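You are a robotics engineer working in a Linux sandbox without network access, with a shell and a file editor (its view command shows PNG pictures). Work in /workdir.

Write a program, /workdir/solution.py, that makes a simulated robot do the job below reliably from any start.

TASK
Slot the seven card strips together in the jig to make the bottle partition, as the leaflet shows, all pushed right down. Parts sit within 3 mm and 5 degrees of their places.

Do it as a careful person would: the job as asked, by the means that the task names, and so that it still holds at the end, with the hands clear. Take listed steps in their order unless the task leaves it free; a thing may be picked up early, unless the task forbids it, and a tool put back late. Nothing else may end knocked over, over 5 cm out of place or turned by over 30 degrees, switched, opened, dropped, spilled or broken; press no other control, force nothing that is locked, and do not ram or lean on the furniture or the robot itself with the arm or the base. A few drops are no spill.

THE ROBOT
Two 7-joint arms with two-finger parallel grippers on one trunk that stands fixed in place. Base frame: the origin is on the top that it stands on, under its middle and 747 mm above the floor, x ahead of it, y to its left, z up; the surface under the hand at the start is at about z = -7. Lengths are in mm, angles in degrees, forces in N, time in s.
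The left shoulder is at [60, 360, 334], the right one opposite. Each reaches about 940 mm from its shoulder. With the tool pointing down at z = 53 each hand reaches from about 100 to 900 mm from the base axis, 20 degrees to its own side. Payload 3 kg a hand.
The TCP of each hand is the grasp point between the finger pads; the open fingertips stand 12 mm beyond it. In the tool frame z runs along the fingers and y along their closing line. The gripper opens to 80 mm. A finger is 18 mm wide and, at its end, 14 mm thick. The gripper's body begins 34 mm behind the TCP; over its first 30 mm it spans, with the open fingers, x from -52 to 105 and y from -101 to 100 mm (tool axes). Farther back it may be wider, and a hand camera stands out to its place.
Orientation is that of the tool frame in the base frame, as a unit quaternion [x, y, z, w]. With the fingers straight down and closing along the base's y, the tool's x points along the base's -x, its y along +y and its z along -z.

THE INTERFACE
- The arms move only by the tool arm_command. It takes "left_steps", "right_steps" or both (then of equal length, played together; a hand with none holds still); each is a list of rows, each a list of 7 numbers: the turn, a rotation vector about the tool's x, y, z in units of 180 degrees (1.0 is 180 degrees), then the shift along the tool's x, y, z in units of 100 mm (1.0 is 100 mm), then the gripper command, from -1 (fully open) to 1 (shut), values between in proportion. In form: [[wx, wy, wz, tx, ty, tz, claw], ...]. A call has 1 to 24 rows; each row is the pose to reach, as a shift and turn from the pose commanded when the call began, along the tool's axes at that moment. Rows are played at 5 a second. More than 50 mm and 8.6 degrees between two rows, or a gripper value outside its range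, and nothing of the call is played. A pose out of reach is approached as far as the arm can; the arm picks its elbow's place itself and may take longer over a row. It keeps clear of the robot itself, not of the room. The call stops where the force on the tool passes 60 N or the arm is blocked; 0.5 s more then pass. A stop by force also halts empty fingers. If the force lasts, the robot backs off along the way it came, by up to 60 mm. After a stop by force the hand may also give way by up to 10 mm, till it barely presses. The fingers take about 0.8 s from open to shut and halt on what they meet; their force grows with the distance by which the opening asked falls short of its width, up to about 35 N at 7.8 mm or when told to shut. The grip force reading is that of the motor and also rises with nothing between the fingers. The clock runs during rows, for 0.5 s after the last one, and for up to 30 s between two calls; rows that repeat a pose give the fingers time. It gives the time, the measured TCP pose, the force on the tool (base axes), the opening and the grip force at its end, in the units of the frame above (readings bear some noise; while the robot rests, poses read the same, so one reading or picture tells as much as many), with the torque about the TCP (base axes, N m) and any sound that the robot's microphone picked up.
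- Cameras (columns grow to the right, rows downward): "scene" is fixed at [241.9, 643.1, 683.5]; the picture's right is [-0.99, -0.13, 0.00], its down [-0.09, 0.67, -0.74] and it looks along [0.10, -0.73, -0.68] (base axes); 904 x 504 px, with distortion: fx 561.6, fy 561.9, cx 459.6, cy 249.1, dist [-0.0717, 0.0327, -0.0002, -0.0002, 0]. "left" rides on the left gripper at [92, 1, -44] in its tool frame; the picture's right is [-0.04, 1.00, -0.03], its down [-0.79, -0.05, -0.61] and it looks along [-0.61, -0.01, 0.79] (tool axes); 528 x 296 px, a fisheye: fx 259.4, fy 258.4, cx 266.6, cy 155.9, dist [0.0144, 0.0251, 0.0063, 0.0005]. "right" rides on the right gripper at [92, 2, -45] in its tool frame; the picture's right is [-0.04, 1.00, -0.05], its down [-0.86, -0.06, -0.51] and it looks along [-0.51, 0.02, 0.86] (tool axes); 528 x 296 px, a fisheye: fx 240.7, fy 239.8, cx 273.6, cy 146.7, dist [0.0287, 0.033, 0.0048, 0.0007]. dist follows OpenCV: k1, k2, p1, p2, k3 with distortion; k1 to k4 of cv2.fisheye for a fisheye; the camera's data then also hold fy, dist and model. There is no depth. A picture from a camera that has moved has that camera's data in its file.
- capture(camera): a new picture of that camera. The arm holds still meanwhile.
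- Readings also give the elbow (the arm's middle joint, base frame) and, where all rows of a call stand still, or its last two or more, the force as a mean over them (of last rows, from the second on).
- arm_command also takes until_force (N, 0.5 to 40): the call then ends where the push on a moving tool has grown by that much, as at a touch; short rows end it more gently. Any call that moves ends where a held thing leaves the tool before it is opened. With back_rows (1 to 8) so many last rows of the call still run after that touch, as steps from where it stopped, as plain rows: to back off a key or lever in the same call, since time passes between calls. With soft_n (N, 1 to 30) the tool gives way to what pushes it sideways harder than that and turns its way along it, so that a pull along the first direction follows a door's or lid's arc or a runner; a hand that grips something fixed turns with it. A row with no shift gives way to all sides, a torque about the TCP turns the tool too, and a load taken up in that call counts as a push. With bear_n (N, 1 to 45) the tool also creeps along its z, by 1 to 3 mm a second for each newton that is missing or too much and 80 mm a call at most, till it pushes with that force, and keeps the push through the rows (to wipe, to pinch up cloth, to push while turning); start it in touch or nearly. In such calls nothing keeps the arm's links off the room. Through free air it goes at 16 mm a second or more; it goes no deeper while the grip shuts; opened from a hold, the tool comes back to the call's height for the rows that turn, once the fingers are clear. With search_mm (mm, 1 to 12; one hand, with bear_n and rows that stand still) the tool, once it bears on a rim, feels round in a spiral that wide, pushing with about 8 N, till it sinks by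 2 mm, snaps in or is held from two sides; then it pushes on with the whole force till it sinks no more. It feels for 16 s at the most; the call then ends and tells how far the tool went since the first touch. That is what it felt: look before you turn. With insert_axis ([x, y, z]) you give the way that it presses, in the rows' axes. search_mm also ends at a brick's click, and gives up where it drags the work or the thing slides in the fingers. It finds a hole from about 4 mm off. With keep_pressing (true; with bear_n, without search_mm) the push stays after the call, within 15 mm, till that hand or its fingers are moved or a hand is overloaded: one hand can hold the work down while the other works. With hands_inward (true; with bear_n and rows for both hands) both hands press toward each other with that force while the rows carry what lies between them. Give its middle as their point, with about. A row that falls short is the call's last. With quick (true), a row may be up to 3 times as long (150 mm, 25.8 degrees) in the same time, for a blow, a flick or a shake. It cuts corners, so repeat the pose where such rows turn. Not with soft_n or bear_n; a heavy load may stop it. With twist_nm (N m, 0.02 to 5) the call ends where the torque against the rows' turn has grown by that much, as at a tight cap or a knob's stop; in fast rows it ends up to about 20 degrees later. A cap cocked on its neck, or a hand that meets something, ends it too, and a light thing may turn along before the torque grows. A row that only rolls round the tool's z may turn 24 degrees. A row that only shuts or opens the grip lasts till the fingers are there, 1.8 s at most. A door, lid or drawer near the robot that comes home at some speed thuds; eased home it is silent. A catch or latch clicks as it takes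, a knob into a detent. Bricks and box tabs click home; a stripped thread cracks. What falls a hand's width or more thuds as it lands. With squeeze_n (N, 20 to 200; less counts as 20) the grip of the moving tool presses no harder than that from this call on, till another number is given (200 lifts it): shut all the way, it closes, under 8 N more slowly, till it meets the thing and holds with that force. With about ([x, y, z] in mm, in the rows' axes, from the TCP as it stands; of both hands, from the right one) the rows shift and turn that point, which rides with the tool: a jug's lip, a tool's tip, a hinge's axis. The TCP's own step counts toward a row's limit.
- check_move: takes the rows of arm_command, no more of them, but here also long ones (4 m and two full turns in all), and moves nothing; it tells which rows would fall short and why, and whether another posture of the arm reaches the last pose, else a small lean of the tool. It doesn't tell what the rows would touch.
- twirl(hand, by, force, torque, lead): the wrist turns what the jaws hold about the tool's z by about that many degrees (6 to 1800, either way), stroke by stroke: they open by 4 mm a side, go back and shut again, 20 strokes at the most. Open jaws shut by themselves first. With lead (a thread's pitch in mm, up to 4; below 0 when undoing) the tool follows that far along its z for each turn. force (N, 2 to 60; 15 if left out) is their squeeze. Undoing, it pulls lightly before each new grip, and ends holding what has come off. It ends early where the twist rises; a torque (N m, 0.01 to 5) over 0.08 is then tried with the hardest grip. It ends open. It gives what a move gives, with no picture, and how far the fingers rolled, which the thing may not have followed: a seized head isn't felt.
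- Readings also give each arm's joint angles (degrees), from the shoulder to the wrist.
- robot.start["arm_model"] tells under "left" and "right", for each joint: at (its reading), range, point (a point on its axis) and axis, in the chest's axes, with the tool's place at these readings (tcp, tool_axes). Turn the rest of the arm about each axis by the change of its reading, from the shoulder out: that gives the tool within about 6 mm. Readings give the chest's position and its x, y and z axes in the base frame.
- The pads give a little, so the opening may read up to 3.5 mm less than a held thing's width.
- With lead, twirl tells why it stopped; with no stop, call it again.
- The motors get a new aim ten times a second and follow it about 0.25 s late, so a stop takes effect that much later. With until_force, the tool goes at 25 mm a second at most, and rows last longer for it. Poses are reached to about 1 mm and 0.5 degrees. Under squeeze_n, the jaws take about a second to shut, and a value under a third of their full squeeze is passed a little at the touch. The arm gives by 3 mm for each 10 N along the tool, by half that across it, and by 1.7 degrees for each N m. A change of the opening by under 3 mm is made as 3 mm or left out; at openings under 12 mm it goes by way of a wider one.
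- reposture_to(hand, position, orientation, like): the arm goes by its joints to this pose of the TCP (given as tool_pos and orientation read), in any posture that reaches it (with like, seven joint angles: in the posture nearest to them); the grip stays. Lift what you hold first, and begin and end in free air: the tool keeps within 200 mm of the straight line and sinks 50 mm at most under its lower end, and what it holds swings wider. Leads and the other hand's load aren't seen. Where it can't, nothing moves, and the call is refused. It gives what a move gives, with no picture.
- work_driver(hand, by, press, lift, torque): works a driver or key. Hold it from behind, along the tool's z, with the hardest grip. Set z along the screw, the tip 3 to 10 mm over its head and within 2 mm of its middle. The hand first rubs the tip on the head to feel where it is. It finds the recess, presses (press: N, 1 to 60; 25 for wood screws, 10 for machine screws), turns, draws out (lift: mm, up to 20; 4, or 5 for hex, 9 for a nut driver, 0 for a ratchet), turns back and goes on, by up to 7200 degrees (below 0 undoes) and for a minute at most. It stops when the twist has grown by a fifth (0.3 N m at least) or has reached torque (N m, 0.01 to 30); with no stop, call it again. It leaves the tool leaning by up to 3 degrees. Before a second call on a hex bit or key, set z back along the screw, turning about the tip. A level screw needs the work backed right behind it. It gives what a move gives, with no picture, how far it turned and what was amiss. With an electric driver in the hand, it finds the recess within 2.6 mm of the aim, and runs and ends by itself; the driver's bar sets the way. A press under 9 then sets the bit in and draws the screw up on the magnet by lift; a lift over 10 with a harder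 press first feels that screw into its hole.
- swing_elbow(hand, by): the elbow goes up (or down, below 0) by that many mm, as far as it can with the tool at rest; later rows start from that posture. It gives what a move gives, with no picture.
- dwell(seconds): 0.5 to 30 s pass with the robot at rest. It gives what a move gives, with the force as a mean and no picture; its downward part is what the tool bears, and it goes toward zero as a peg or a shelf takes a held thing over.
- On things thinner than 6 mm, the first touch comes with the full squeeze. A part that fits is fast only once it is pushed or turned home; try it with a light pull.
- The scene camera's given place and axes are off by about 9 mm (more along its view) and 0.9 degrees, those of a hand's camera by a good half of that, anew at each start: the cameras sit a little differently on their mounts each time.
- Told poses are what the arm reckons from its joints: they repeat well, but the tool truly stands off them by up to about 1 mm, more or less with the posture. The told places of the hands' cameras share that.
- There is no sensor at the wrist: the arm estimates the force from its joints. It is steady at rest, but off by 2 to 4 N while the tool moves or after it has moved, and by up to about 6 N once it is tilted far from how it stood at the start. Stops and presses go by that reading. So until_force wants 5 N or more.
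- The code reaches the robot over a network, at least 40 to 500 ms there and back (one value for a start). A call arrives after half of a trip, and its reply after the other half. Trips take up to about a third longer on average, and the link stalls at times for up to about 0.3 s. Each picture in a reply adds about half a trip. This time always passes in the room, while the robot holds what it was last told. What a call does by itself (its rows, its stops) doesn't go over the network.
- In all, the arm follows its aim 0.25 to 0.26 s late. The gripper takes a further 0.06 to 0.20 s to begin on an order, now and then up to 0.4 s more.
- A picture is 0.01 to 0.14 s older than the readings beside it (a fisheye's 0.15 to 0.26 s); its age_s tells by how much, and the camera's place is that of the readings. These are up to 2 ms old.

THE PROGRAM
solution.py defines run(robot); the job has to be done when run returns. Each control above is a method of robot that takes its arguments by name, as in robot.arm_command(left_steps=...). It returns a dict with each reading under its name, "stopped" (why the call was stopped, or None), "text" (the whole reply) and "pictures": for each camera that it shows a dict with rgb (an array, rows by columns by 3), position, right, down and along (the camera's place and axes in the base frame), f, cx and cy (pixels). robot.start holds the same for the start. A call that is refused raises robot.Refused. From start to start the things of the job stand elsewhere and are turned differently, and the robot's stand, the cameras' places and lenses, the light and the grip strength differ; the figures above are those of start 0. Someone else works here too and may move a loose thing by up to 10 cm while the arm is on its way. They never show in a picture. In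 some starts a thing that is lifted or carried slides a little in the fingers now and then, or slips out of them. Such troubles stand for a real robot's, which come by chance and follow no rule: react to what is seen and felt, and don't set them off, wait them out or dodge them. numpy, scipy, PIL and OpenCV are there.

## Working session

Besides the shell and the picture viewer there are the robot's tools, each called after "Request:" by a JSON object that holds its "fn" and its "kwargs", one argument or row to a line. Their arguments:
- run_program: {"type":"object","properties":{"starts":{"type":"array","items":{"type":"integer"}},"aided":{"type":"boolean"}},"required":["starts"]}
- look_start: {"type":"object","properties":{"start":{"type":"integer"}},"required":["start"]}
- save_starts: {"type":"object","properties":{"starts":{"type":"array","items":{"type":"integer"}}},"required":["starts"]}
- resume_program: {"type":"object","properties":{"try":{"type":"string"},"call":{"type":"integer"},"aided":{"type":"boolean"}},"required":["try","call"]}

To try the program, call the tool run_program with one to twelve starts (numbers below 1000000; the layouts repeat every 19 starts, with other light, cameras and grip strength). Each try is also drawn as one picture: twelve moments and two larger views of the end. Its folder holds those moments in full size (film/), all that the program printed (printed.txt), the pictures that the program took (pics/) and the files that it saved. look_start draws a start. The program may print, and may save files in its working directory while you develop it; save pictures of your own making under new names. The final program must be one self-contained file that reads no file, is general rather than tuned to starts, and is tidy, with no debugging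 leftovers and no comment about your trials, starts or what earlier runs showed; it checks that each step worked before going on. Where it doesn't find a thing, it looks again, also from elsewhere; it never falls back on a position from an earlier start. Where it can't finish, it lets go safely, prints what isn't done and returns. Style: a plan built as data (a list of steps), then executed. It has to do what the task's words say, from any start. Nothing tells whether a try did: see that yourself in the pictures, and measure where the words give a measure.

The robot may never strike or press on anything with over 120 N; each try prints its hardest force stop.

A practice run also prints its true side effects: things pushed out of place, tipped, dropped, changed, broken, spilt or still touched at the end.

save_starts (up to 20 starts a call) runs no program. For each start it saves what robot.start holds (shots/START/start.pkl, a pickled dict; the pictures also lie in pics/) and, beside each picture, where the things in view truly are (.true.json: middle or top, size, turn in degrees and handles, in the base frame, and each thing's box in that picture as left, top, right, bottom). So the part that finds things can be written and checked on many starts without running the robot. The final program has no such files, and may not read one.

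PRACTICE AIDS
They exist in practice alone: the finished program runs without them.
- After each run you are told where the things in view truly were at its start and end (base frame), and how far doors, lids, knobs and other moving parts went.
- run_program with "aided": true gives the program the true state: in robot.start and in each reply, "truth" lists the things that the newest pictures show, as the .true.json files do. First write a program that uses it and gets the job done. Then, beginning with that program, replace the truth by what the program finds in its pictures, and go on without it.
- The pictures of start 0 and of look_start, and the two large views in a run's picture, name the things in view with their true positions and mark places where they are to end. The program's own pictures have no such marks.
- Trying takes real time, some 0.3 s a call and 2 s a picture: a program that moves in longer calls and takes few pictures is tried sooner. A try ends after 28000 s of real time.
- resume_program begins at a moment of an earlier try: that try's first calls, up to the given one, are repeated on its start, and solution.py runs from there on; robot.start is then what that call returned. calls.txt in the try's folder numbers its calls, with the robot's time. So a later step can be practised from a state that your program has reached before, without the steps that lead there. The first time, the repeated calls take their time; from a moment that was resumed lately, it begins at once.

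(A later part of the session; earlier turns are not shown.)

```bash
cd /workdir && for s in 145 146 148; do echo == $s; grep -v capture runs/078_start$s/trace.txt | grep -B3 -A1 'STOP' | grep -B3 -A1 -E 'STOP +(the force on the tool (p|r|w|e)|.*block|.*60)' | cut -c1-210; done; grep -h STOP runs/078*/trace.txt | sed 's/.*STOP//' | cut -c1-40 | sort | uniq -c; grep -h -o "out of reach, approached.*" runs/078*/trace.txt | sed 's/.*can: //; s/.*(row [0-9]*://' | cut -c1-70 | sed 's/short by.*//' | sort | uniq -c | sort -rn | head
```

```text
== 145
389 t661 arm r [-37.9 18.8 70.0] h30.1 p-0.3 b0.1 F[-0.6 -1.0 1.9] g0.0 in[-9.7 -16.9 -41.1] t3 until=8.0 STOP  the force on the tool changed by as muc 
390 t663 arm r [-37.9 19.4 69.8] h29.6 p0.1 b-0.1 F[-3.1 -5.2 13.6] g0.0 in[-9.3 -16.7 -40.9] t3   
391 t666 arm r [-38.0 19.6 69.6] h29.6 p-0.1 b-0.1 F[-4.0 -6.7 24.9] g0.0 in[-9.4 -16.9 -40.7] t3   
392 t666 arm r [-38.5 18.8 69.7] h29.7 p0.3 b-0.1 F[0.2 0.2 -0.4] g0.0 in[-8.6 -16.4 -40.8] t2  STOP  the force on the tool passed its limit  ['stops so far: 1, the hardest at 71 N']
393 t668 arm r [-37.5 20.3 69.1] h29.7 p-0.3 b0.2 F[-5.3 -8.6 29.9] g0.0 in[-10.6 -18.1 -40.2] t2   
== 146
308 t626 arm l [35.9 168.0 144.5] h179.9 p0.1 b0.1 F[-1.4 -0.1 0.7] g1.1 in[39.5 -0.1 -20.0] t3   
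309 t631 arm l [36.3 168.5 66.6] h179.9 p0.1 b0.1 F[-1.4 0.2 1.3] g1.1 in[39.0 0.2 -20.1] t3 until=8.0  
310 t632 arm l [36.3 168.4 59.1] h179.9 p0.1 b0.1 F[0.1 2.0 1.2] g1.1 in[39.0 0.1 -19.6] t3 until=8.0  
311 t635 arm l [36.5 167.6 44.0] h179.9 p0.1 b0.2 F[0.2 -0.6 4.7] g1.1 in[39.2 -0.7 -19.5] t2 until=8.0 STOP  the force on the tool passed its limit  ['stops so far: 1, the hardest at 86 N']
312 t638 arm l [36.2 167.4 44.0] h179.9 p0.1 b-0.0 F[-3.2 0.7 4.5] g1.1 in[38.8 0.1 -19.5] t2   
== 148
139 t241 arm l [39.1 -31.6 51.4] h-64.1 p-0.8 b11.8 F[1.8 1.6 1.3] g36.0 until=8.0  
140 t244 arm l [44.4 -29.2 21.9] h-64.2 p-0.9 b11.9 F[0.4 0.8 1.6] g36.0 until=6.0  
141 t245 arm l [49.0 -29.3 31.2] h-63.9 p-1.0 b13.7 F[8.6 5.2 21.1] g11.9 NEWl[56.9 -24.4 19.6] y116 t134   
142 t246 arm l [49.4 -28.6 36.9] h-63.7 p-1.1 b13.6 F[-2.1 1.1 7.0] g1.9 in[-1.2 2.3 -10.3] t166  STOP  the force on the tool passed its limit  ['stops so far: 1, the hardest at 60 N']
143 t249 arm l [49.6 -28.1 345.1] h-63.6 p-1.0 b13.5 F[1.1 1.4 1.6] g1.9 in[-1.3 3.2 -9.5] t167   
     33   test drop, held thing left 
     89   the force on the tool changed by as mu
      3   the force on the tool passed its limit
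      2   the held thing left the tool; the comm
```

```bash
cd /workdir && wc -l src/* && cat src/00_head.py src/10_arm.py
```

```text
   89 src/00_head.py
  229 src/10_arm.py
  126 src/20_view.py
  152 src/30_parts.py
   87 src/40_jig.py
   58 src/50_strips.py
  110 src/55_fallen.py
  186 src/60_hand.py
  121 src/70_load.py
  309 src/75_rescue.py
  291 src/80_job.py
 1758 total
"""Slot seven card strips together in a jig to make a bottle partition."""
import itertools
from contextlib import suppress
from dataclasses import dataclass, replace
from functools import cached_property
from typing import Callable

import cv2
import numpy as np
from scipy.ndimage import gaussian_filter1d, grey_erosion
from scipy.spatial.transform import Rotation

UP = np.array([0.0, 0.0, 1.0])


class Trouble(Exception):
    """A step did not work out."""


class OutOfReach(Trouble):
    """An arm fell short of a pose."""


def turn(axes, degrees):
    return Rotation.from_euler(axes, degrees, degrees=True).as_matrix()


def spin(vector):
    return Rotation.from_rotvec(vector, degrees=True).as_matrix()


def spin_of(matrix):
    return Rotation.from_matrix(matrix).as_rotvec(degrees=True)


def wrap(degrees):
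    return (degrees + 180.0) % 360.0 - 180.0


def norm(vectors):
    return np.linalg.norm(vectors, axis=-1)


def around(reach, step):
    """Even steps to both sides of zero."""
    return step * np.arange(-(reach // step), reach // step + 1)


def grid(*ranges):
    """Every combination of the given values, one to a row."""
    return np.stack(np.meshgrid(*ranges, indexing="ij"), -1).reshape(-1, len(ranges)).astype(float)


@dataclass(frozen=True, eq=False)
class Frame:
    """Where a thing is: its origin, its axes as columns, and its size against nominal."""
    at: np.ndarray
    axes: np.ndarray
    scale: float = 1.0

    @classmethod
    def level(cls, at, yaw=0.0, scale=1.0):
        return cls(np.array(at, float), turn("z", yaw), scale)

    @property
    def yaw(self):
        return np.degrees(np.arctan2(self.axes[1, 0], self.axes[0, 0]))

    @property
    def inverse(self):
        return Frame(-self.at @ self.axes / self.scale, self.axes.T, 1.0 / self.scale)

    def point(self, own):
        return self.at + self.scale * np.asarray(own, float) @ self.axes.T

    def __matmul__(self, inner):
        return Frame(self.point(inner.at), self.axes @ inner.axes, self.scale * inner.scale)

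    def nudged(self, change, pivot=(0.0, 0.0, 0.0)):
        """Shifted by three numbers and turned by three more, in its own axes and about its own point."""
        axes = spin(change[3:])
        return self @ Frame(np.add(change[:3], pivot) - axes @ pivot, axes)

    def change_to(self, other):
        step = self.inverse @ other
        return np.concatenate([step.at, spin_of(step.axes)])


ORIGIN = Frame.level([0, 0, 0])

# ---------------------------------------------------------------- the arms

FINGERS_DOWN = np.diag([-1.0, 1.0, -1.0])
FINGERTIP = 12.0                 # beyond the TCP
GIVE = 0.3                       # mm along the tool for each newton
WRIST_BACK, WRIST_ASIDE = 207.0, 88.0
UPPER_ARM, FOREARM, FOREARM_CRANK = 327.0, 393.0, 12.0
EASY_SPAN = (245.0, 670.0)       # shoulder to wrist, well within the elbow's range
FULL_SPAN = (195.0, 705.0)
ROLL_MIDDLE, ROLL_PLAY = -45.0, 140.0    # the last joint's range, less a margin
LONGEST_ROW = 46.0
CRUISE_Z = 350.0                 # above all that stands on the table


@dataclass(frozen=True)
class Pose:
    """A tool pose. The heading runs from the hand's camera to its fingers; pitch lifts the camera."""
    at: np.ndarray
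    heading: float
    pitch: float = 0.0
    bank: float = 0.0

    @classmethod
    def of(cls, at, axes):
        heading, pitch, bank = Rotation.from_matrix(axes @ FINGERS_DOWN).as_euler("ZYX", degrees=True)
        return cls(np.array(at, float), heading, pitch, bank)

    @cached_property
    def axes(self):
        return turn("ZYX", [self.heading, self.pitch, self.bank]) @ FINGERS_DOWN

    @property
    def frame(self):
        return Frame(self.at, self.axes)

    def shifted(self, by):
        return replace(self, at=self.at + by)

    def raised(self, by):
        return self.shifted(by * UP)

    def backed(self, by):
        return self.shifted(-by * self.axes[:, 2])

    def at_height(self, z):
        return self.raised(z - self.at[2])

    def is_near(self, other):
        return norm(self.at - other.at) < 2.5 and norm(spin_of(self.axes @ other.axes.T)) < 1.5


class Arm:
    """One arm: its readings, its reach and its moves."""

    def __init__(self, robot, side):
        self.robot, self.side = robot, side
        self.sign = 1.0 if side == "left" else -1.0
        start = robot.start
        self.shoulder = np.add(start["chest position"], start["arm_model"][side]["point"][0])
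        self.read(start)
        self.aim = self.pose
        self.opening = self.gap
        self.missed = []

    def read(self, reply):
        def own(name):
            return reply[f"{self.side}_{name}"]
        self.pose = Pose.of(own("tool_pos"), Rotation.from_quat(own("orientation")).as_matrix())
        self.force = np.array(own("wrist_force"), float)
        self.gap = own("finger_gap")
        self.joints = own("joint angles")
        self.elbow = np.array(own("elbow"), float)

    def call(self, control, **arguments):
        try:
            return control(**arguments)
        except self.robot.Refused as refusal:
            raise Trouble(f"the {self.side} arm refused a call: {refusal}") from refusal

    @property
    def holds(self):
        return self.opening == 0.0 and self.gap > 0.25

    def wrist_offset(self, pose):
        return pose.at - WRIST_BACK * pose.axes[:, 2] - self.shoulder

    def wrist(self, pose):
        """The way from shoulder to wrist with the elbow up: across the tool's axis, and along it."""
        offset, axis = self.wrist_offset(pose), pose.axes[:, 2]
        return norm(offset - offset @ axis * axis) - WRIST_ASIDE, offset @ axis

    def span(self, pose):
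        return np.hypot(*self.wrist(pose))

    def bend(self, pose):
        """How far the wrist is bent. It may wind itself up when it passes through straight."""
        span = self.span(pose)
        inner = np.arccos(min((span ** 2 + FOREARM ** 2 - UPPER_ARM ** 2) / (2.0 * span * FOREARM), 1.0))
        return np.degrees(np.arctan2(*self.wrist(pose)) - inner) - FOREARM_CRANK

    def bearing(self, pose):
        offset = self.wrist_offset(pose)
        return np.degrees(np.arctan2(offset[1], offset[0]))

    def roll(self, pose):
        """How far the last joint stands from the middle of its range."""
        return wrap(self.sign * (pose.heading - self.bearing(pose)) - ROLL_MIDDLE)

    def strain(self, pose):
        """0 for an easy pose, 1 at the edge of the reach; more beyond it, and near poses that the arm has missed."""
        span = self.span(pose)
        misses = sum(norm((pose.at - other.at)[:2]) < 100.0 and abs(wrap(pose.heading - other.heading)) < 40.0
                     for other in self.missed)
        return 0.3 * misses + max(0.0, (EASY_SPAN[0] - span) / (EASY_SPAN[0] - FULL_SPAN[0]),
                                  (span - EASY_SPAN[1]) / (FULL_SPAN[1] - EASY_SPAN[1]),
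                                  (abs(self.roll(pose)) - ROLL_PLAY) / 15.0 + 1.0, -self.bend(pose) / 25.0)

    def within(self, pose, low=EASY_SPAN[0], high=EASY_SPAN[1]):
        """The pose, moved toward or away from the shoulder till the span is within the limits."""
        for _ in range(6):
            span = self.span(pose)
            pose = pose.shifted(turn("z", self.bearing(pose))[:, 0] * (np.clip(span, low, high) - span))
        return pose

    def play(self, poses, **options):
        """Go through the poses, as far as the arm keeps up. Returns why it was stopped, or None."""
        for first in range(0, len(poses), 20):
            part, origin, axes = poses[first:first + 20], self.aim, self.aim.axes
            rows = [[*map(float, spin_of(axes.T @ pose.axes) / 180.0),
                     *map(float, axes.T @ (pose.at - origin.at) / 100.0),
                     float(np.clip(1.0 - self.opening / 40.0, -1.0, 1.0))] for pose in part]
            reply = self.call(self.robot.arm_command, **{f"{self.side}_steps": rows}, **options)
            self.read(reply)
            self.aim = part[-1]
            if reply["stopped"]:
                way = self.aim.at - origin.at
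                got = np.clip((self.pose.at - origin.at) @ way / max(way @ way, 1e-6), 0.0, 1.0)
                self.aim = replace(self.pose, at=origin.at + got * way)
            self.follow_readings(bool(reply["stopped"]))
            if reply["stopped"] or not self.aim.is_near(part[-1]):
                return reply["stopped"]
        return None

    def follow_readings(self, stopped):
        """Keep the reckoned aim near the readings, unless a load holds the arm off its aim."""
        if norm(self.force) > 4.0 and not stopped:
            return
        miss = self.pose.at - self.aim.at
        twist = spin_of(self.pose.axes @ self.aim.axes.T)
        share = 1.0 if norm(miss) > 3.0 or norm(twist) > 1.5 else 0.25
        self.aim = Pose.of(self.aim.at + share * miss, spin(share * twist) @ self.aim.axes)

    def path(self, goal, step):
        """Poses along a line to the goal, turning the way the wrist can and skirting the shoulder."""
        origin = self.aim
        swing = self.sign * (self.roll(goal) - self.roll(origin)) + wrap(self.bearing(goal) - self.bearing(origin))
        angles = np.array([swing, goal.pitch - origin.pitch, goal.bank - origin.bank])
        count = int(max(norm(goal.at - origin.at) / step, norm(angles) / 7.0)) + 1
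        nearest = min(EASY_SPAN[0], self.span(origin) - 3.0, self.span(goal) - 3.0)
        begin = np.array([origin.heading, origin.pitch, origin.bank])
        poses = [Pose(origin.at + (goal.at - origin.at) * k, *(begin + angles * k))
                 for k in np.arange(1, count + 1) / count]
        if norm((goal.at - origin.at)[:2]) < 30.0:
            return poses
        poses = [self.cleared(self.within(pose, nearest, np.inf)) for pose in poses[:-1]] + poses[-1:]
        return [replace(pose, at=at) for before, pose in zip([origin, *poses], poses)
                for at in np.linspace(before.at, pose.at, int(norm(pose.at - before.at) / LONGEST_ROW) + 2)[1:]]

    def cleared(self, pose):
        return pose

    def go(self, goal, step=30.0):
        """Move through free air, and make sure of the arrival."""
        for _ in range(3):
            stopped = self.play(self.path(goal, step) + [goal])
            if stopped:
                raise Trouble(f"the {self.side} arm was stopped: {stopped.split('): ')[-1]}")
            if self.pose.is_near(goal):
                return
        if self.wound_up:
            self.unwind()
        else:
            self.missed.append(goal)
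        raise OutOfReach(f"the {self.side} arm does not reach {goal.at.round()}")

    def feel(self, goal, force, step=4.0):
        """Move slowly toward the goal. True if the force ended the move."""
        return bool(self.play(self.path(goal, step), until_force=force))

    def set_jaws(self, opening, rows=3):
        self.opening = opening
        self.play([self.aim] * rows)

    def mend_posture(self):
        """Bring the elbow back up if it has wandered to the side, and undo a twist of the arm."""
        across = turn("z", self.bearing(self.pose))[:, 1]
        if abs((self.elbow - self.shoulder) @ across) > 90.0:
            self.read(self.call(self.robot.swing_elbow, hand=self.side, by=200.0))
        if self.wound_up and not self.holds:
            here = self.aim
            self.rise()
            self.unwind()
            self.go(here, 40.0)

    @property
    def wound_up(self):
        return abs(self.joints[2]) > 90.0 or abs(self.joints[4]) > 130.0

    def unwind(self):
        """Go up high by the joints, into the arm's plain posture."""
        goal = self.within(Pose(self.aim.at, 0.0).at_height(CRUISE_Z))
        like = [-self.sign * self.bearing(goal), -10.0, 0.0, 135.0, 0.0, 55.0, self.roll(goal) + ROLL_MIDDLE]
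        self.read(self.call(self.robot.reposture_to, hand=self.side, position=goal.at.tolist(), like=like,
                            orientation=Rotation.from_matrix(goal.axes).as_quat().tolist()))
        self.aim = self.pose

    def rise(self):
        if self.aim.at[2] < CRUISE_Z - 10.0:
            self.go(self.within(self.aim.at_height(CRUISE_Z)), 45.0)

    def cruise(self, goal):
        """Go up high, and on to a pose up there."""
        if norm(self.aim.at - goal.at) > 10.0:
            self.rise()
            self.go(goal, 40.0)

    def park(self):
        self.cruise(Pose(self.shoulder + turn("z", 40.0 * self.sign)[:, 0] * 360.0, 0.0).at_height(CRUISE_Z))
```

```bash
cd /workdir && cat src/20_view.py src/30_parts.py src/40_jig.py
```

```text
# ---------------------------------------------------------------- shapes, in mm at nominal size

@dataclass(frozen=True, eq=False)
class Shape:
    """A body as its edges (n, 2, 3) and as convex blocks, each a set of planes (k, 4)."""
    edges: np.ndarray
    blocks: tuple

    def __add__(self, other):
        return Shape(np.concatenate([self.edges, other.edges]), self.blocks + other.blocks)

    def placed(self, frame):
        def move(planes):
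            normals = planes[:, :3] @ frame.axes.T
            return np.column_stack([normals, frame.scale * planes[:, 3] + normals @ frame.at])
        return Shape(frame.point(self.edges), tuple(map(move, self.blocks)))

    def distance(self, points):
        """About how far the points lie outside the body."""
        return np.min([(planes[:, :3] @ points.T - planes[:, 3:]).max(0) for planes in self.blocks], axis=0)

    def hides(self, eye, points, margin=-0.05):
        """Which points lie behind the body (grown by the margin) as seen from the eye."""
        hidden = np.zeros(len(points), bool)
        for planes in self.blocks:
            room = planes[:, 3] + margin - planes[:, :3] @ eye
            rate = (points - eye) @ planes[:, :3].T
            share = room / np.where(np.abs(rate) < 1e-9, 1e-9, rate)
            enter = np.where(rate <= -1e-9, share, 0.0).max(1)
            leave = np.where(rate > -1e-9, share, 1.0).min(1)
            hidden |= np.maximum(enter, 0.0) < np.minimum(leave, 1.0)
        return hidden


NOTHING = Shape(np.zeros((0, 2, 3)), ())


def prism(outline, axis, low, high):
    """An outline in the two other axes, drawn out along one axis. It hides what its hull hides."""
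    outline = np.array(outline, float)
    low, high = sorted((low, high))
    first, second = np.insert(outline, axis, low, 1), np.insert(outline, axis, high, 1)
    edges = np.concatenate([np.stack(pair, 1) for pair in (
        (first, np.roll(first, -1, 0)), (second, np.roll(second, -1, 0)), (first, second))])
    hull = outline[cv2.convexHull(outline.astype(np.float32), returnPoints=False)[:, 0]]
    sides = np.roll(hull, -1, 0) - hull
    normals = np.column_stack([sides[:, 1], -sides[:, 0]]) / norm(sides)[:, None]
    normals *= np.sign(np.sum(normals * (hull - hull.mean(0)), 1))[:, None]
    walls = np.column_stack([np.insert(normals, axis, 0.0, 1), np.sum(normals * hull, 1)])
    caps = [[*np.eye(3)[axis], high], [*-np.eye(3)[axis], -low]]
    return Shape(edges, (np.vstack([walls, caps]),))


def box(xs, ys, zs):
    return prism([(xs[0], ys[0]), (xs[1], ys[0]), (xs[1], ys[1]), (xs[0], ys[1])], 2, *zs)


def dots(edges, counts):
    """So many points on each edge, and the edges' directions there."""
    edge = np.repeat(np.arange(len(counts)), counts)
    share = (np.arange(len(edge)) - (np.cumsum(counts) - counts)[edge] + 0.5) / counts[edge]
    ways = edges[edge, 1] - edges[edge, 0]
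    return edges[edge, 0] + share[:, None] * ways, ways / norm(ways)[:, None]


PITCH, HEIGHT, CARD = 38.0, 56.0, 2.0
LENGTH = {"long": 174.0, "short": 136.0}
SLOTS = {"long": (-57.0, -19.0, 19.0, 57.0), "short": (-38.0, 0.0, 38.0)}
PLATE = np.array([79.6, 109.8])          # half the jig's width and length
TABLE_Z, RACK_Z = -12.0, -3.5            # the table and the racks' floors, against the jig's floor
RACK_SLOTS = {"left": (-34.0, 0.0, 34.0), "right": (-51.0, -17.0, 17.0, 51.0)}


def comb(slots, end, foot, top, axis, low, high):
    """A row of teeth, with a chamfered slot for a strip between each two."""
    def flank(at, side):
        if abs(at) == end:
            return [(at, foot), (at, top)]
        return [(at + 1.4 * side, foot), (at + 1.4 * side, top - 4.0), (at + 3.8 * side, top)]
    marks = (-end, *slots, end)
    return sum((prism(flank(first, 1) + flank(second, -1)[::-1], axis, low, high)
                for first, second in zip(marks, marks[1:])), NOTHING)


def jig_shape():
    """The jig: a plate with a wall and a comb at each end. The long strips run along its y."""
    shape = box((-PLATE[0], PLATE[0]), (-PLATE[1], PLATE[1]), (TABLE_Z, 0.0))
    wall = np.array([(87.5, 0), (101, 0), (101, 24.3), (89.9, 24.3), (87.5, 20.2)])
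    for end in (1, -1):
        shape += prism(wall * [end, 1], 0, -57.9, 57.9)
        shape += comb((-PITCH, 0.0, PITCH), 57.9, 0.0, 20.2, 1, 73.0 * end, 87.5 * end)
    return shape


def rack_shape(slots, comb_x):
    """A rack: a plate with two combs. Its strips run along its x."""
    end = slots[-1] + 19.0
    return sum((comb(slots, end, RACK_Z, RACK_Z + 14.0, 0, x - 9.0, x + 9.0) for x in (comb_x, -comb_x)),
               box((-50.0, 50.0), (-end, end), (TABLE_Z, RACK_Z)))


def strip_shape(kind, thickness=CARD):
    """An upright strip about its middle: x along it, y through it."""
    half, top = LENGTH[kind] / 2, HEIGHT / 2
    notch = [(-4.6, top), (-1.3, top - 5), (-1.3, 0), (1.3, 0), (1.3, top - 5), (4.6, top)]
    outline = [(-half, top), *[(slot + x, z) for slot in SLOTS[kind] for x, z in notch],
               (half, top), (half, -top), (-half, -top)]
    return prism(np.array(outline) * [1, 1 if kind == "long" else -1], 1, -thickness / 2, thickness / 2)


def leaflet_depth(points):
    """How far points of the jig's frame lie within the room that is left for the leaflet, which leans behind it."""
    return points[..., 0] - 100.0 - 0.5 * (points[..., 2] - TABLE_Z)


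def finger_shape(gap):
    """Both fingers in the tool's frame, a little oversize."""
    side = np.array([(-0.5, 13), (16, 13), (29, -20), (29, -60), (-0.5, -60)]) + [gap / 2, 0]
    return prism(side, 0, -10, 10) + prism(side * [-1, 1], 0, -10, 10)


JIG = jig_shape()
RACKS = {"left": rack_shape(RACK_SLOTS["left"], 38.0), "right": rack_shape(RACK_SLOTS["right"], 19.0)}
STRIPS = {kind: strip_shape(kind) for kind in LENGTH}


# ---------------------------------------------------------------- pictures and edges

def told_camera(picture):
    return Frame(np.array(picture["position"], float),
                 np.column_stack([picture[key] for key in ("right", "down", "along")]))


class View:
    """A picture with its camera's frame, and the fingers that stand in its way."""

    def __init__(self, picture, camera, fingers=NOTHING):
        self.picture, self.camera, self.fingers = picture, camera, fingers

    @cached_property
    def image(self):
        """The picture with its dark parts lifted."""
        return 16.0 * np.sqrt(self.picture["rgb"].astype(np.float32) + 16.0)

    @cached_property
    def grain(self):
        """At each pixel, how clearly an edge runs there and which way, as a vector at twice its angle."""
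        smooth = cv2.GaussianBlur(self.image, None, 0.7)
        du, dv = (cv2.Scharr(smooth, -1, *order) / 32.0 for order in ((1, 0), (0, 1)))
        moments = np.dstack([(du * du - dv * dv).sum(-1), 2 * (du * dv).sum(-1), (du * du + dv * dv).sum(-1)])
        moments = cv2.GaussianBlur(moments, None, 0.7)
        busy = cv2.dilate(moments[..., 2], np.ones((5, 5)))
        return moments[..., :2] / (0.75 * moments[..., 2] + 0.25 * busy + 6.0)[..., None]

    def project(self, points):
        x, y, z = np.moveaxis(((points - self.camera.at) @ self.camera.axes).astype(points.dtype), -1, 0)
        lens, k = self.picture, self.picture["dist"]
        radius = np.sqrt(x * x + y * y) + 1e-6
        angle = np.arctan2(radius, z)
        if lens["model"] == "fisheye":
            square = np.minimum(angle, 1.4) ** 2
            out = angle * (1 + square * (k[0] + square * (k[1] + square * (k[2] + square * k[3]))))
        else:
            slope = np.tan(np.minimum(angle, 1.4))
            square = np.minimum(slope, 1.2) ** 2
            out = slope * (1 + square * (k[0] + square * (k[1] + square * k[4])))
        return np.stack([lens["cx"] + lens["f"] * out * x / radius, lens["cy"] + lens["fy"] * out * y / radius], -1)

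    def shows(self, pixels, margin=3.0):
        height, width = self.image.shape[:2]
        u, v = pixels[..., 0], pixels[..., 1]
        inside = (u > margin) & (u < width - 1 - margin) & (v > margin) & (v < height - 1 - margin)
        return inside & (np.hypot(u - self.picture["cx"], v - self.picture["cy"]) < self.picture["f"])

    def trace(self, points, ways):
        """Where edge points lie in the picture, and the edges' normals there."""
        pixels = self.project(points)
        du, dv = np.moveaxis(self.project(points + 0.5 * ways) - pixels, -1, 0)
        size = np.sqrt(du * du + dv * dv) + 1e-6
        return pixels, np.stack([-dv / size, du / size], -1)

    def clearness(self, points, ways):
        """How well the picture bears out edges through these points: 1 at best, about 0 by chance."""
        pixels, normals = self.trace(points, ways)
        (u, v), (first, second) = np.moveaxis(normals, -1, 0), np.moveaxis(look_up(self.grain, pixels), -1, 0)
        return (first * (u * u - v * v) + second * 2 * u * v) * self.shows(pixels)

    def sample(self, shape, frame, others=NOTHING, spacing=4.0):
        """Points some pixels apart, in the shape's own frame, on all of its edges that the view shows."""
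        ends = self.project(frame.point(shape.edges))
        points, ways = dots(shape.edges, np.minimum(norm(ends[:, 1] - ends[:, 0]) / spacing + 0.3, 120).astype(int))
        there = frame.point(points)
        seen = self.shows(self.project(there))
        seen &= ~shape.placed(frame).hides(self.camera.at, there)
        seen &= ~(others + self.fingers).hides(self.camera.at, there, 0.5)
        return points[seen], ways[seen]

    def colour_steps(self, pixels, normals, reach):
        """The colour step near each expected edge point: where it is, and how sure."""
        offsets = around(reach + 2.5, 0.5)
        along = np.stack([normals[:, 1], -normals[:, 0]], -1)
        across = pixels[:, None] + offsets[:, None] * normals[:, None]
        colours = np.mean([look_up(self.image, across + k * along[:, None]) for k in (-1.3, 0.0, 1.3)], axis=0)
        offset, height = peak(2.0 * norm(gaussian_filter1d(colours, 1.2, axis=1, order=1)), offsets, reach)
        return pixels + offset[:, None] * normals, np.clip((height - 2.0) / 6.0, 0.0, 1.0)


def look_up(image, pixels):
    flat = pixels.reshape(-1, 2).astype(np.float32)
    rows = np.resize(flat, (len(flat) // 512 + 1, 512, 2))
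    found = cv2.remap(image, rows, None, cv2.INTER_LINEAR, borderMode=cv2.BORDER_REPLICATE)
    return found.reshape(-1, image.shape[2])[:len(flat)].reshape(*pixels.shape[:-1], image.shape[2])


def peak(strength, offsets, reach):
    """The best peak of each row of edge strengths, nearer ones preferred: its offset and height."""
    before, middle, after = strength[:, :-2], strength[:, 1:-1], strength[:, 2:]
    inner = offsets[1:-1]
    worth = np.sqrt(middle) * np.exp(-0.5 * (inner / (0.7 * reach)) ** 2)
    worth *= (middle >= before) & (middle > after) & (np.abs(inner) <= reach)
    best = np.arange(len(strength)), worth.argmax(1)
    bend = np.minimum(before[best] - 2 * middle[best] + after[best], -1e-9)
    fine = np.clip(0.5 * (before[best] - after[best]) / bend, -0.5, 0.5)
    return inner[best[1]] + fine * (offsets[1] - offsets[0]), middle[best] * (worth[best] > 0)


def settle(misses, weights, values, spread, tolerance, rounds):
    """Robust least squares for values that are expected near zero. Returns them with their covariance."""
    for _ in range(rounds):
        now = misses(values)
        slopes = np.column_stack([(misses(values + 1e-3 * step) - now) / 1e-3 for step in np.diag(spread)])
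        trust = weights / (1.0 + (now / tolerance) ** 2) ** 2
        doubt = np.linalg.inv(slopes.T @ (slopes * trust[:, None]) + np.eye(len(values)))
        values = values - spread * (doubt @ (slopes.T @ (trust * now) + values / spread))
    return values, doubt * np.outer(spread, spread)


@dataclass(frozen=True, eq=False)
class Fit:
    frame: Frame
    doubt: np.ndarray        # covariance of the frame's six numbers
    support: float           # the share of the edges in view that the pictures show there


def fit_shape(views, shape, guess, spread, reaches, others=NOTHING, pivot=(0.0, 0.0, 0.0)):
    """Move the shape from the guess till its edges lie on those of the pictures."""
    def misses(values):
        frame = guess.nudged(values, pivot)
        return np.concatenate([np.sum((view.project(frame.point(points)) - found) * normals, 1)
                               for view, points, normals, found, _ in matches])

    def match(view, frame, reach):
        points, ways = view.sample(shape, frame, others)
        pixels, normals = view.trace(frame.point(points), ways @ frame.axes.T)
        return view, points, normals, *view.colour_steps(pixels, normals, reach)

    change = np.zeros(6)
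    for reach in reaches:
        matches = [match(view, guess.nudged(change, pivot), reach) for view in views]
        weights = np.concatenate([sure for *_, sure in matches])
        change, doubt = settle(misses, weights, change, np.array(spread, float), reach / 2, 2)
    support = np.sum(weights * (np.abs(misses(change)) < 0.8)) / max(len(weights), 30)
    return Fit(guess.nudged(change, pivot), doubt, support)


def rate(view, points, ways, guess, changes, pivot=(0.0, 0.0, 0.0)):
    """The mean clearness of the edge points for each change to the guess."""
    worth = np.zeros(len(changes))
    turns, which = np.unique(changes[:, 3:], axis=0, return_inverse=True)
    for number, vector in enumerate(turns):
        frame = guess.nudged([0.0, 0.0, 0.0, *vector], pivot)
        rows = np.flatnonzero(which.ravel() == number)
        for part in np.array_split(rows, len(rows) // 1000 + 1):
            there = frame.point(points) + (changes[part, :3] @ guess.axes.T)[:, None]
            worth[part] = view.clearness(np.float32(there), np.float32(ways @ frame.axes.T)).sum(1)
    return worth / max(len(points), 1)


# ---------------------------------------------------------------- finding the jig

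def wooden_plates(picture, count=2, cell=4.0):
    """Frames for the jig: the best wood-coloured rectangles of its size on the table under the camera."""
    view, steps, near = View(picture, told_camera(picture)), around(420.0, cell), around(170.0, cell)
    ground = view.camera.at * [1.0, 1.0, 0.0] + grid(steps, steps, 5.0).reshape(len(steps), -1, 3)
    pixels = view.project(ground)
    shown = view.shows(pixels)
    colours = look_up(picture["rgb"], pixels) + 4.0
    tints = colours / colours.sum(-1, keepdims=True)
    red, green, blue = np.moveaxis(tints / np.median(tints[shown], 0), -1, 0)
    hue = (green - blue) / np.maximum(red - blue, 1e-3)
    wood = np.clip((red - blue) / (red + blue) / 0.1 - 0.8, 0.0, 1.0) * (hue > 0.15) * (hue < 1.0) * shown
    window, forms, worth = grid(near, near).reshape(len(near), -1, 2), grid(around(88.0, 2.0), (0.92, 0.97, 1.02)), []
    for yaw, scale in forms:
        outside = (np.abs(window @ turn("z", yaw)[:2, :2]) - scale * PLATE).max(-1)
        plate, rim = outside < 0.0, (outside >= 0.0) & (outside < 25.0)
        worth.append(cv2.filter2D(wood, -1, plate / plate.sum() - rim / rim.sum(), borderType=cv2.BORDER_CONSTANT))
    form, worth = np.argmax(worth, 0), np.max(worth, 0)
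    for _ in range(count):
        best = np.unravel_index(worth.argmax(), worth.shape)
        DBG['wood'] = worth[best]  #dev
        worth[norm(ground - ground[best]) < PLATE[0]] = -1.0
        yield Frame.level(ground[best], *forms[form[best]])


class Eye:
    """A hand's camera. From views of the jig it learns both its own mount and where the jig is for its arm."""
    SPREAD = np.array([15, 15, 15, 0.05, 0.05, 4, 5, 5, 5, 0.5, 0.5, 0.5, 0.06])      # jig, mount, size
    ARM_DOUBT = np.diag([0.35, 0.35, 0.35, 0.05, 0.05, 0.05]) ** 2

    def __init__(self, jig):
        self.first_guess = self.jig = jig
        self.values, self.covariance = np.zeros(len(self.SPREAD)), np.diag(self.SPREAD ** 2)
        self.sightings = []

    def frames(self, values, told):
        """The jig in the base frame, and the camera in the jig's frame."""
        jig = self.first_guess.nudged(values[:6])
        jig = replace(jig, scale=jig.scale + values[12])
        return jig, jig.inverse @ told.nudged(values[6:12])

    def view(self, picture, tool, gap):
        camera = self.frames(self.values, told_camera(picture))[1]
        return View(picture, camera, finger_shape(gap).placed(self.jig.inverse @ tool))

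    def learn(self, view, others=NOTHING):
        """Take in one more view of the jig. False if the view doesn't show it."""
        slack = np.clip(3.0 * self.doubt(view), 3.0, 24.0)
        changes = grid(around(slack, 1.5), around(slack, 1.5), around(slack, 3.0), 0, 0, around(slack / 9, 1.0))
        worth = rate(view, *view.sample(JIG, ORIGIN, others, 12.0), ORIGIN, changes)
        guess = ORIGIN.nudged(changes[worth.argmax()])
        fit = fit_shape([view], JIG, guess, (5, 5, 8, 1, 1, 1), (4, 3, 3, 2, 1.5), others)
        DBG['support'] = fit.support  #dev
        if fit.support < 0.6:
            return False
        sharpness = np.linalg.cholesky(np.linalg.inv(fit.doubt + self.ARM_DOUBT)).T
        self.sightings.append((told_camera(view.picture), fit.frame.inverse @ view.camera, sharpness))
        for tolerance in (100.0, 10.0, 4.0):
            self.values, self.covariance = settle(self.misses, 1.0, self.values, self.SPREAD, tolerance, 2)
        self.jig = self.frames(self.values, view.camera)[0]
        return True

    def doubt(self, view):
        """How far the jig may lie from where the view is expected to show it."""
        cameras = (self.frames(self.values + step, told_camera(view.picture))[1]
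                   for step in np.linalg.cholesky(self.covariance).T)
        return norm([norm(gap_between(view.camera, camera)[:3]) for camera in cameras])

    def misses(self, values):
        return np.concatenate([sharpness @ gap_between(seen, self.frames(values, told)[1])
                               for told, seen, sharpness in self.sightings])


def gap_between(camera, other):
    """How far the jig seems shifted and turned if the camera is taken for the other."""
    return ORIGIN.change_to(camera @ replace(other, scale=camera.scale).inverse)


def find_rack(views, shape, middle, others):
    """The frame of a rack that stands near a point of the jig's frame."""
    guess = Frame.level([*middle, 0.0])
    changes = grid(around(24.0, 1.5), around(24.0, 1.5), 0, 0, 0, 0)
    worth = sum(rate(view, *view.sample(shape, guess, others), guess, changes) for view in views)
    return fit_shape(views, shape, guess.nudged(changes[worth.argmax()]), (2, 2, 0.1, 0.05, 0.05, 0.5), (2, 1.5), others).frame
```

```bash
cd /workdir && cat src/50_strips.py src/55_fallen.py
```

```text
# ---------------------------------------------------------------- finding the strips

@dataclass(frozen=True, eq=False)
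class Strip:
    """A strip and where it is in the jig's frame."""
    kind: str
    frame: Frame


def shapes_of(strips):
    return sum((STRIPS[strip.kind].placed(strip.frame) for strip in strips), NOTHING)


def outline_dots(kind):
    """Points on a strip's outline: close together on the ends and slots, which tell most."""
    edges = strip_shape(kind, 0.0).edges
    edges = edges[:len(edges) // 3]
    along, _, up = np.abs(edges[:, 1] - edges[:, 0]).T
    return dots(edges, (along / 14.0 + up / np.where(up > 40.0, 4.0, 12.0) + 0.3).astype(int))


def fit_strip(views, strip, others, spread=(3, 2, 0.5, 4, 0.5, 1)):
    """Fit a strip to the views. It is tried to both sides too, as one face's edge may pass for the other's."""
    obstacles = JIG + shapes_of(others)
    fits = [fit_shape(views, STRIPS[strip.kind], strip.frame.nudged([0, aside, 0, 0, 0, 0]), spread,
                      (3, 2, 2, 1.5), obstacles) for aside in (0.0, -1.2, 1.2)]
    return max(fits, key=lambda fit: fit.support)


def find_standing(views, middle, reach, known):
    """The strips that stand on edge, crosswise to the jig, about a point of a rack."""
    base = Frame.level([*middle, RACK_Z + HEIGHT / 2])
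    changes = grid(around(reach[0], 1.0), around(reach[1], 1.0), 0, 0, 0, 0)
    worths = []
    for kind in LENGTH:
        points, ways = outline_dots(kind)
        upper = points[:, 2] > -12.0
        clearness = np.mean([rate(view, points[upper], ways[upper], base, changes) for view in views], 0)
        worths.append((clearness - 0.15) * upper.sum())
    worths, found = np.array(worths), {}
    while worths.max() > 4.5:
        kind, best = np.unravel_index(worths.argmax(), worths.shape)
        found[Strip(list(LENGTH)[kind], base.nudged(changes[best]))] = worths.max()
        worths[:, np.abs(changes[:, 1] - changes[best, 1]) < 20.0] = 0.0
    fits = [fit_strip(views, strip, [*known, *(other for other in found if other is not strip)]) for strip in found]
    DBG['stand'] = [(s.kind, w, f.support, f.frame) for s, w, f in zip(found, found.values(), fits)]  #dev
    return [Strip(strip.kind, fit.frame) for strip, fit in zip(found, fits) if found[strip] * fit.support > 4.2]


def fit_seated(views, place, others):
    """Fit a strip that stands at its place in the jig, or somewhat above it."""
    shape, obstacles = STRIPS[place.kind], JIG + shapes_of(others)
    changes = grid(0, around(1.0, 0.5), np.arange(-1.0, 30.0, 0.5), 0, around(8.0, 1.0), 0)
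    worth = sum(rate(view, *view.sample(shape, place.frame, obstacles), place.frame, changes) for view in views)
    guess = place.frame.nudged(changes[worth.argmax()])
    return fit_shape(views, shape, guess, (1, 1, 1, 1.5, 1, 0.5), (2, 2, 1.5), obstacles)


# ---------------------------------------------------------------- finding a strip that lies anyhow

def straightened(view, middle, known):
    """The view as a plain camera would take it when aimed at the middle, without the edges of known things."""
    ahead = (middle - view.camera.at) / norm(middle - view.camera.at)
    axes = Rotation.align_vectors(ahead, view.camera.axes[:, 2])[0].as_matrix() @ view.camera.axes
    focus, half = view.picture["f"], 200
    rays = grid(around(half, 1), around(half, 1), focus)[:, [1, 0, 2]].reshape(2 * half + 1, -1, 3)
    pixels = view.project(view.camera.at + rays @ axes.T)
    plain = View(dict(rgb=look_up(np.float32(view.picture["rgb"]), pixels), f=focus, fy=focus, cx=half, cy=half,
                      model="plain", dist=np.zeros(5)), replace(view.camera, axes=axes), view.fingers)
    blank = np.uint8(~view.shows(pixels))
    u, v = plain.project(plain.sample(known, ORIGIN, spacing=1.0)[0]).round().astype(int).T
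    blank[v, u] = 1
    blank |= view.fingers.hides(view.camera.at, view.camera.at + rays.reshape(-1, 3) @ axes.T).reshape(blank.shape)
    plain.grain[cv2.dilate(blank, np.ones((3, 3))) > 0] = 0.0
    return plain


def long_lines(view, count=8, half=45):
    """The clearest long straight edges of a plain view, each as the rays to its two ends."""
    angles, steps = np.radians(np.arange(0.0, 180.0, 1.5)), around(half, 1)
    window = grid(steps, steps)[:, ::-1].reshape(len(steps), -1, 2)
    worth, normals = np.zeros(view.grain.shape[:2]), np.zeros_like(view.grain)
    for angle in angles:
        normal = np.array([np.cos(angle), np.sin(angle)])
        stroke = np.clip(1.0 - np.abs(window @ normal), 0.0, 1.0) * (norm(window) < half)
        now = cv2.filter2D(view.grain @ np.float32([np.cos(2 * angle), np.sin(2 * angle)]), -1, stroke / stroke.sum(),
                           borderType=cv2.BORDER_CONSTANT)
        normals[now > worth] = normal
        worth = np.maximum(worth, now)
    pixels = np.dstack(np.indices(worth.shape)[::-1]) - view.picture["cx"]
    for _ in range(count):
        best = np.unravel_index(worth.argmax(), worth.shape)
        at, (u, v) = pixels[best], normals[best]
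        worth[np.abs((pixels - at) @ [u, v]) < 3.0 + 0.05 * norm(pixels - at)] = 0.0
        yield np.array([[*(at + end * np.array([-v, u])), view.picture["f"]] for end in (-half, half)]) @ view.camera.axes.T


def lines_in_space(views):
    """Long edges on which the views agree, each as its two ends; the clearest first."""
    heights = grid(*[np.arange(TABLE_Z, 100.0, 1.5)] * 2)
    shares, lines = np.linspace(0.0, 1.0, 14)[:, None], []
    for view in views:
        eye = view.camera.at
        for rays in long_lines(view):
            first, second = np.float32(eye + ((heights - eye[2]) / rays[:, 2]).T[..., None] * rays[:, None])
            ways = (second - first)[:, None]
            worth = sum(other.clearness(first[:, None] + np.float32(shares) * ways, ways / 100.0) for other in views).mean(1)
            best = worth.argmax()
            if leaflet_depth((first[best] + second[best]) / 2) < 0.0:
                lines.append((worth[best], first[best], second[best]))
    distinct = []
    for _, *ends in sorted(lines, key=lambda line: -line[0]):
        if all(norm(np.cross(np.array(ends) - first, second - first)).max() > 4.0 * norm(second - first)
               for first, second in distinct):
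            distinct.append(ends)
    return distinct


def frames_on_line(views, kind, first, second, count=3):
    """The best frames for a strip that has one of its long edges on the line."""
    points, ways = outline_dots(kind)
    base = Frame((first + second) / 2, Rotation.align_vectors(second - first, [1.0, 0.0, 0.0])[0].as_matrix())
    changes = grid(around(LENGTH[kind] / 2 - 15.0, 1.5), 0, 0, around(180.0, 3.0), 0, 0)
    for edge in (UP * HEIGHT / 2, -UP * HEIGHT / 2):
        worth = sum(rate(view, points - edge, ways, base, changes) for view in views)
        for _ in range(count):
            best = changes[worth.argmax()]
            worth[np.abs(wrap(changes[:, 3] - best[3])) < 15.0] = -np.inf
            yield base.nudged(best) @ Frame.level(-edge)


def best_nearby(views, strip):
    """The strip, shifted and turned a little in its plane to suit the views."""
    changes = grid(around(18.0, 1.5), 0, around(18.0, 1.5), 0, around(15.0, 1.5), 0)
    worth = sum(rate(view, *outline_dots(strip.kind), strip.frame, changes) for view in views)
    return Strip(strip.kind, strip.frame.nudged(changes[worth.argmax()]))


def evidence(views, strip, known):
    """How much the views speak for the strip, less what speaks against it: no room for it, or nothing to rest on."""
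    points, ways = outline_dots(strip.kind)
    worths, weights = [], []
    for view in views:
        eye = strip.frame.inverse.point(view.camera.at)
        there = strip.frame.point(points + [0.0, np.copysign(CARD / 2, eye[1]), 0.0])
        seen = view.shows(view.project(there)) & ~(known + view.fingers).hides(view.camera.at, there, 1.0)
        worths.append(np.sum(view.clearness(there, ways @ strip.frame.axes.T)[seen] - 0.15))
        weights.append(min(abs(eye[1]) / norm(eye), 0.35))
    there = strip.frame.point(points)
    gaps = np.minimum(known.distance(there), there[:, 2] - TABLE_Z)
    no_room = (gaps < -1.5) | (leaflet_depth(there) > 15.0) | (np.abs(there[:, 1]) > 335.0)
    return np.dot(worths, weights) / max(sum(weights), 0.6) - 0.5 * no_room.sum() - 0.5 * max(gaps.min() - 5.0, 0.0)


def find_fallen(views, kinds, middle, known, expected=()):
    """The likeliest strip in any position near the middle, with the evidence for it."""
    plain = [straightened(view, middle, known) for view in views]
    guesses = [Strip(kind, frame) for line in lines_in_space(plain)[:6] for kind in kinds
               for frame in frames_on_line(plain, kind, *line)]
    guesses.sort(key=lambda strip: -evidence(plain, strip, known))
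    guesses = guesses[:5] + [best_nearby(plain, strip) for strip in expected]
    fitted = [Strip(strip.kind, fit_shape(views, STRIPS[strip.kind], strip.frame, (3, 3, 3, 5, 3, 3), (3, 2, 2, 1.5),
                                          known).frame) for strip in guesses]
    best = max(fitted, key=lambda strip: evidence(plain, strip, known), default=None)
    DBG.update(plain=plain, worth=best and evidence(plain, best, known), best=best, guesses=[evidence(plain, strip, known) for strip in fitted])  #dev
    return (evidence(plain, best, known) if best else 0.0), best
```

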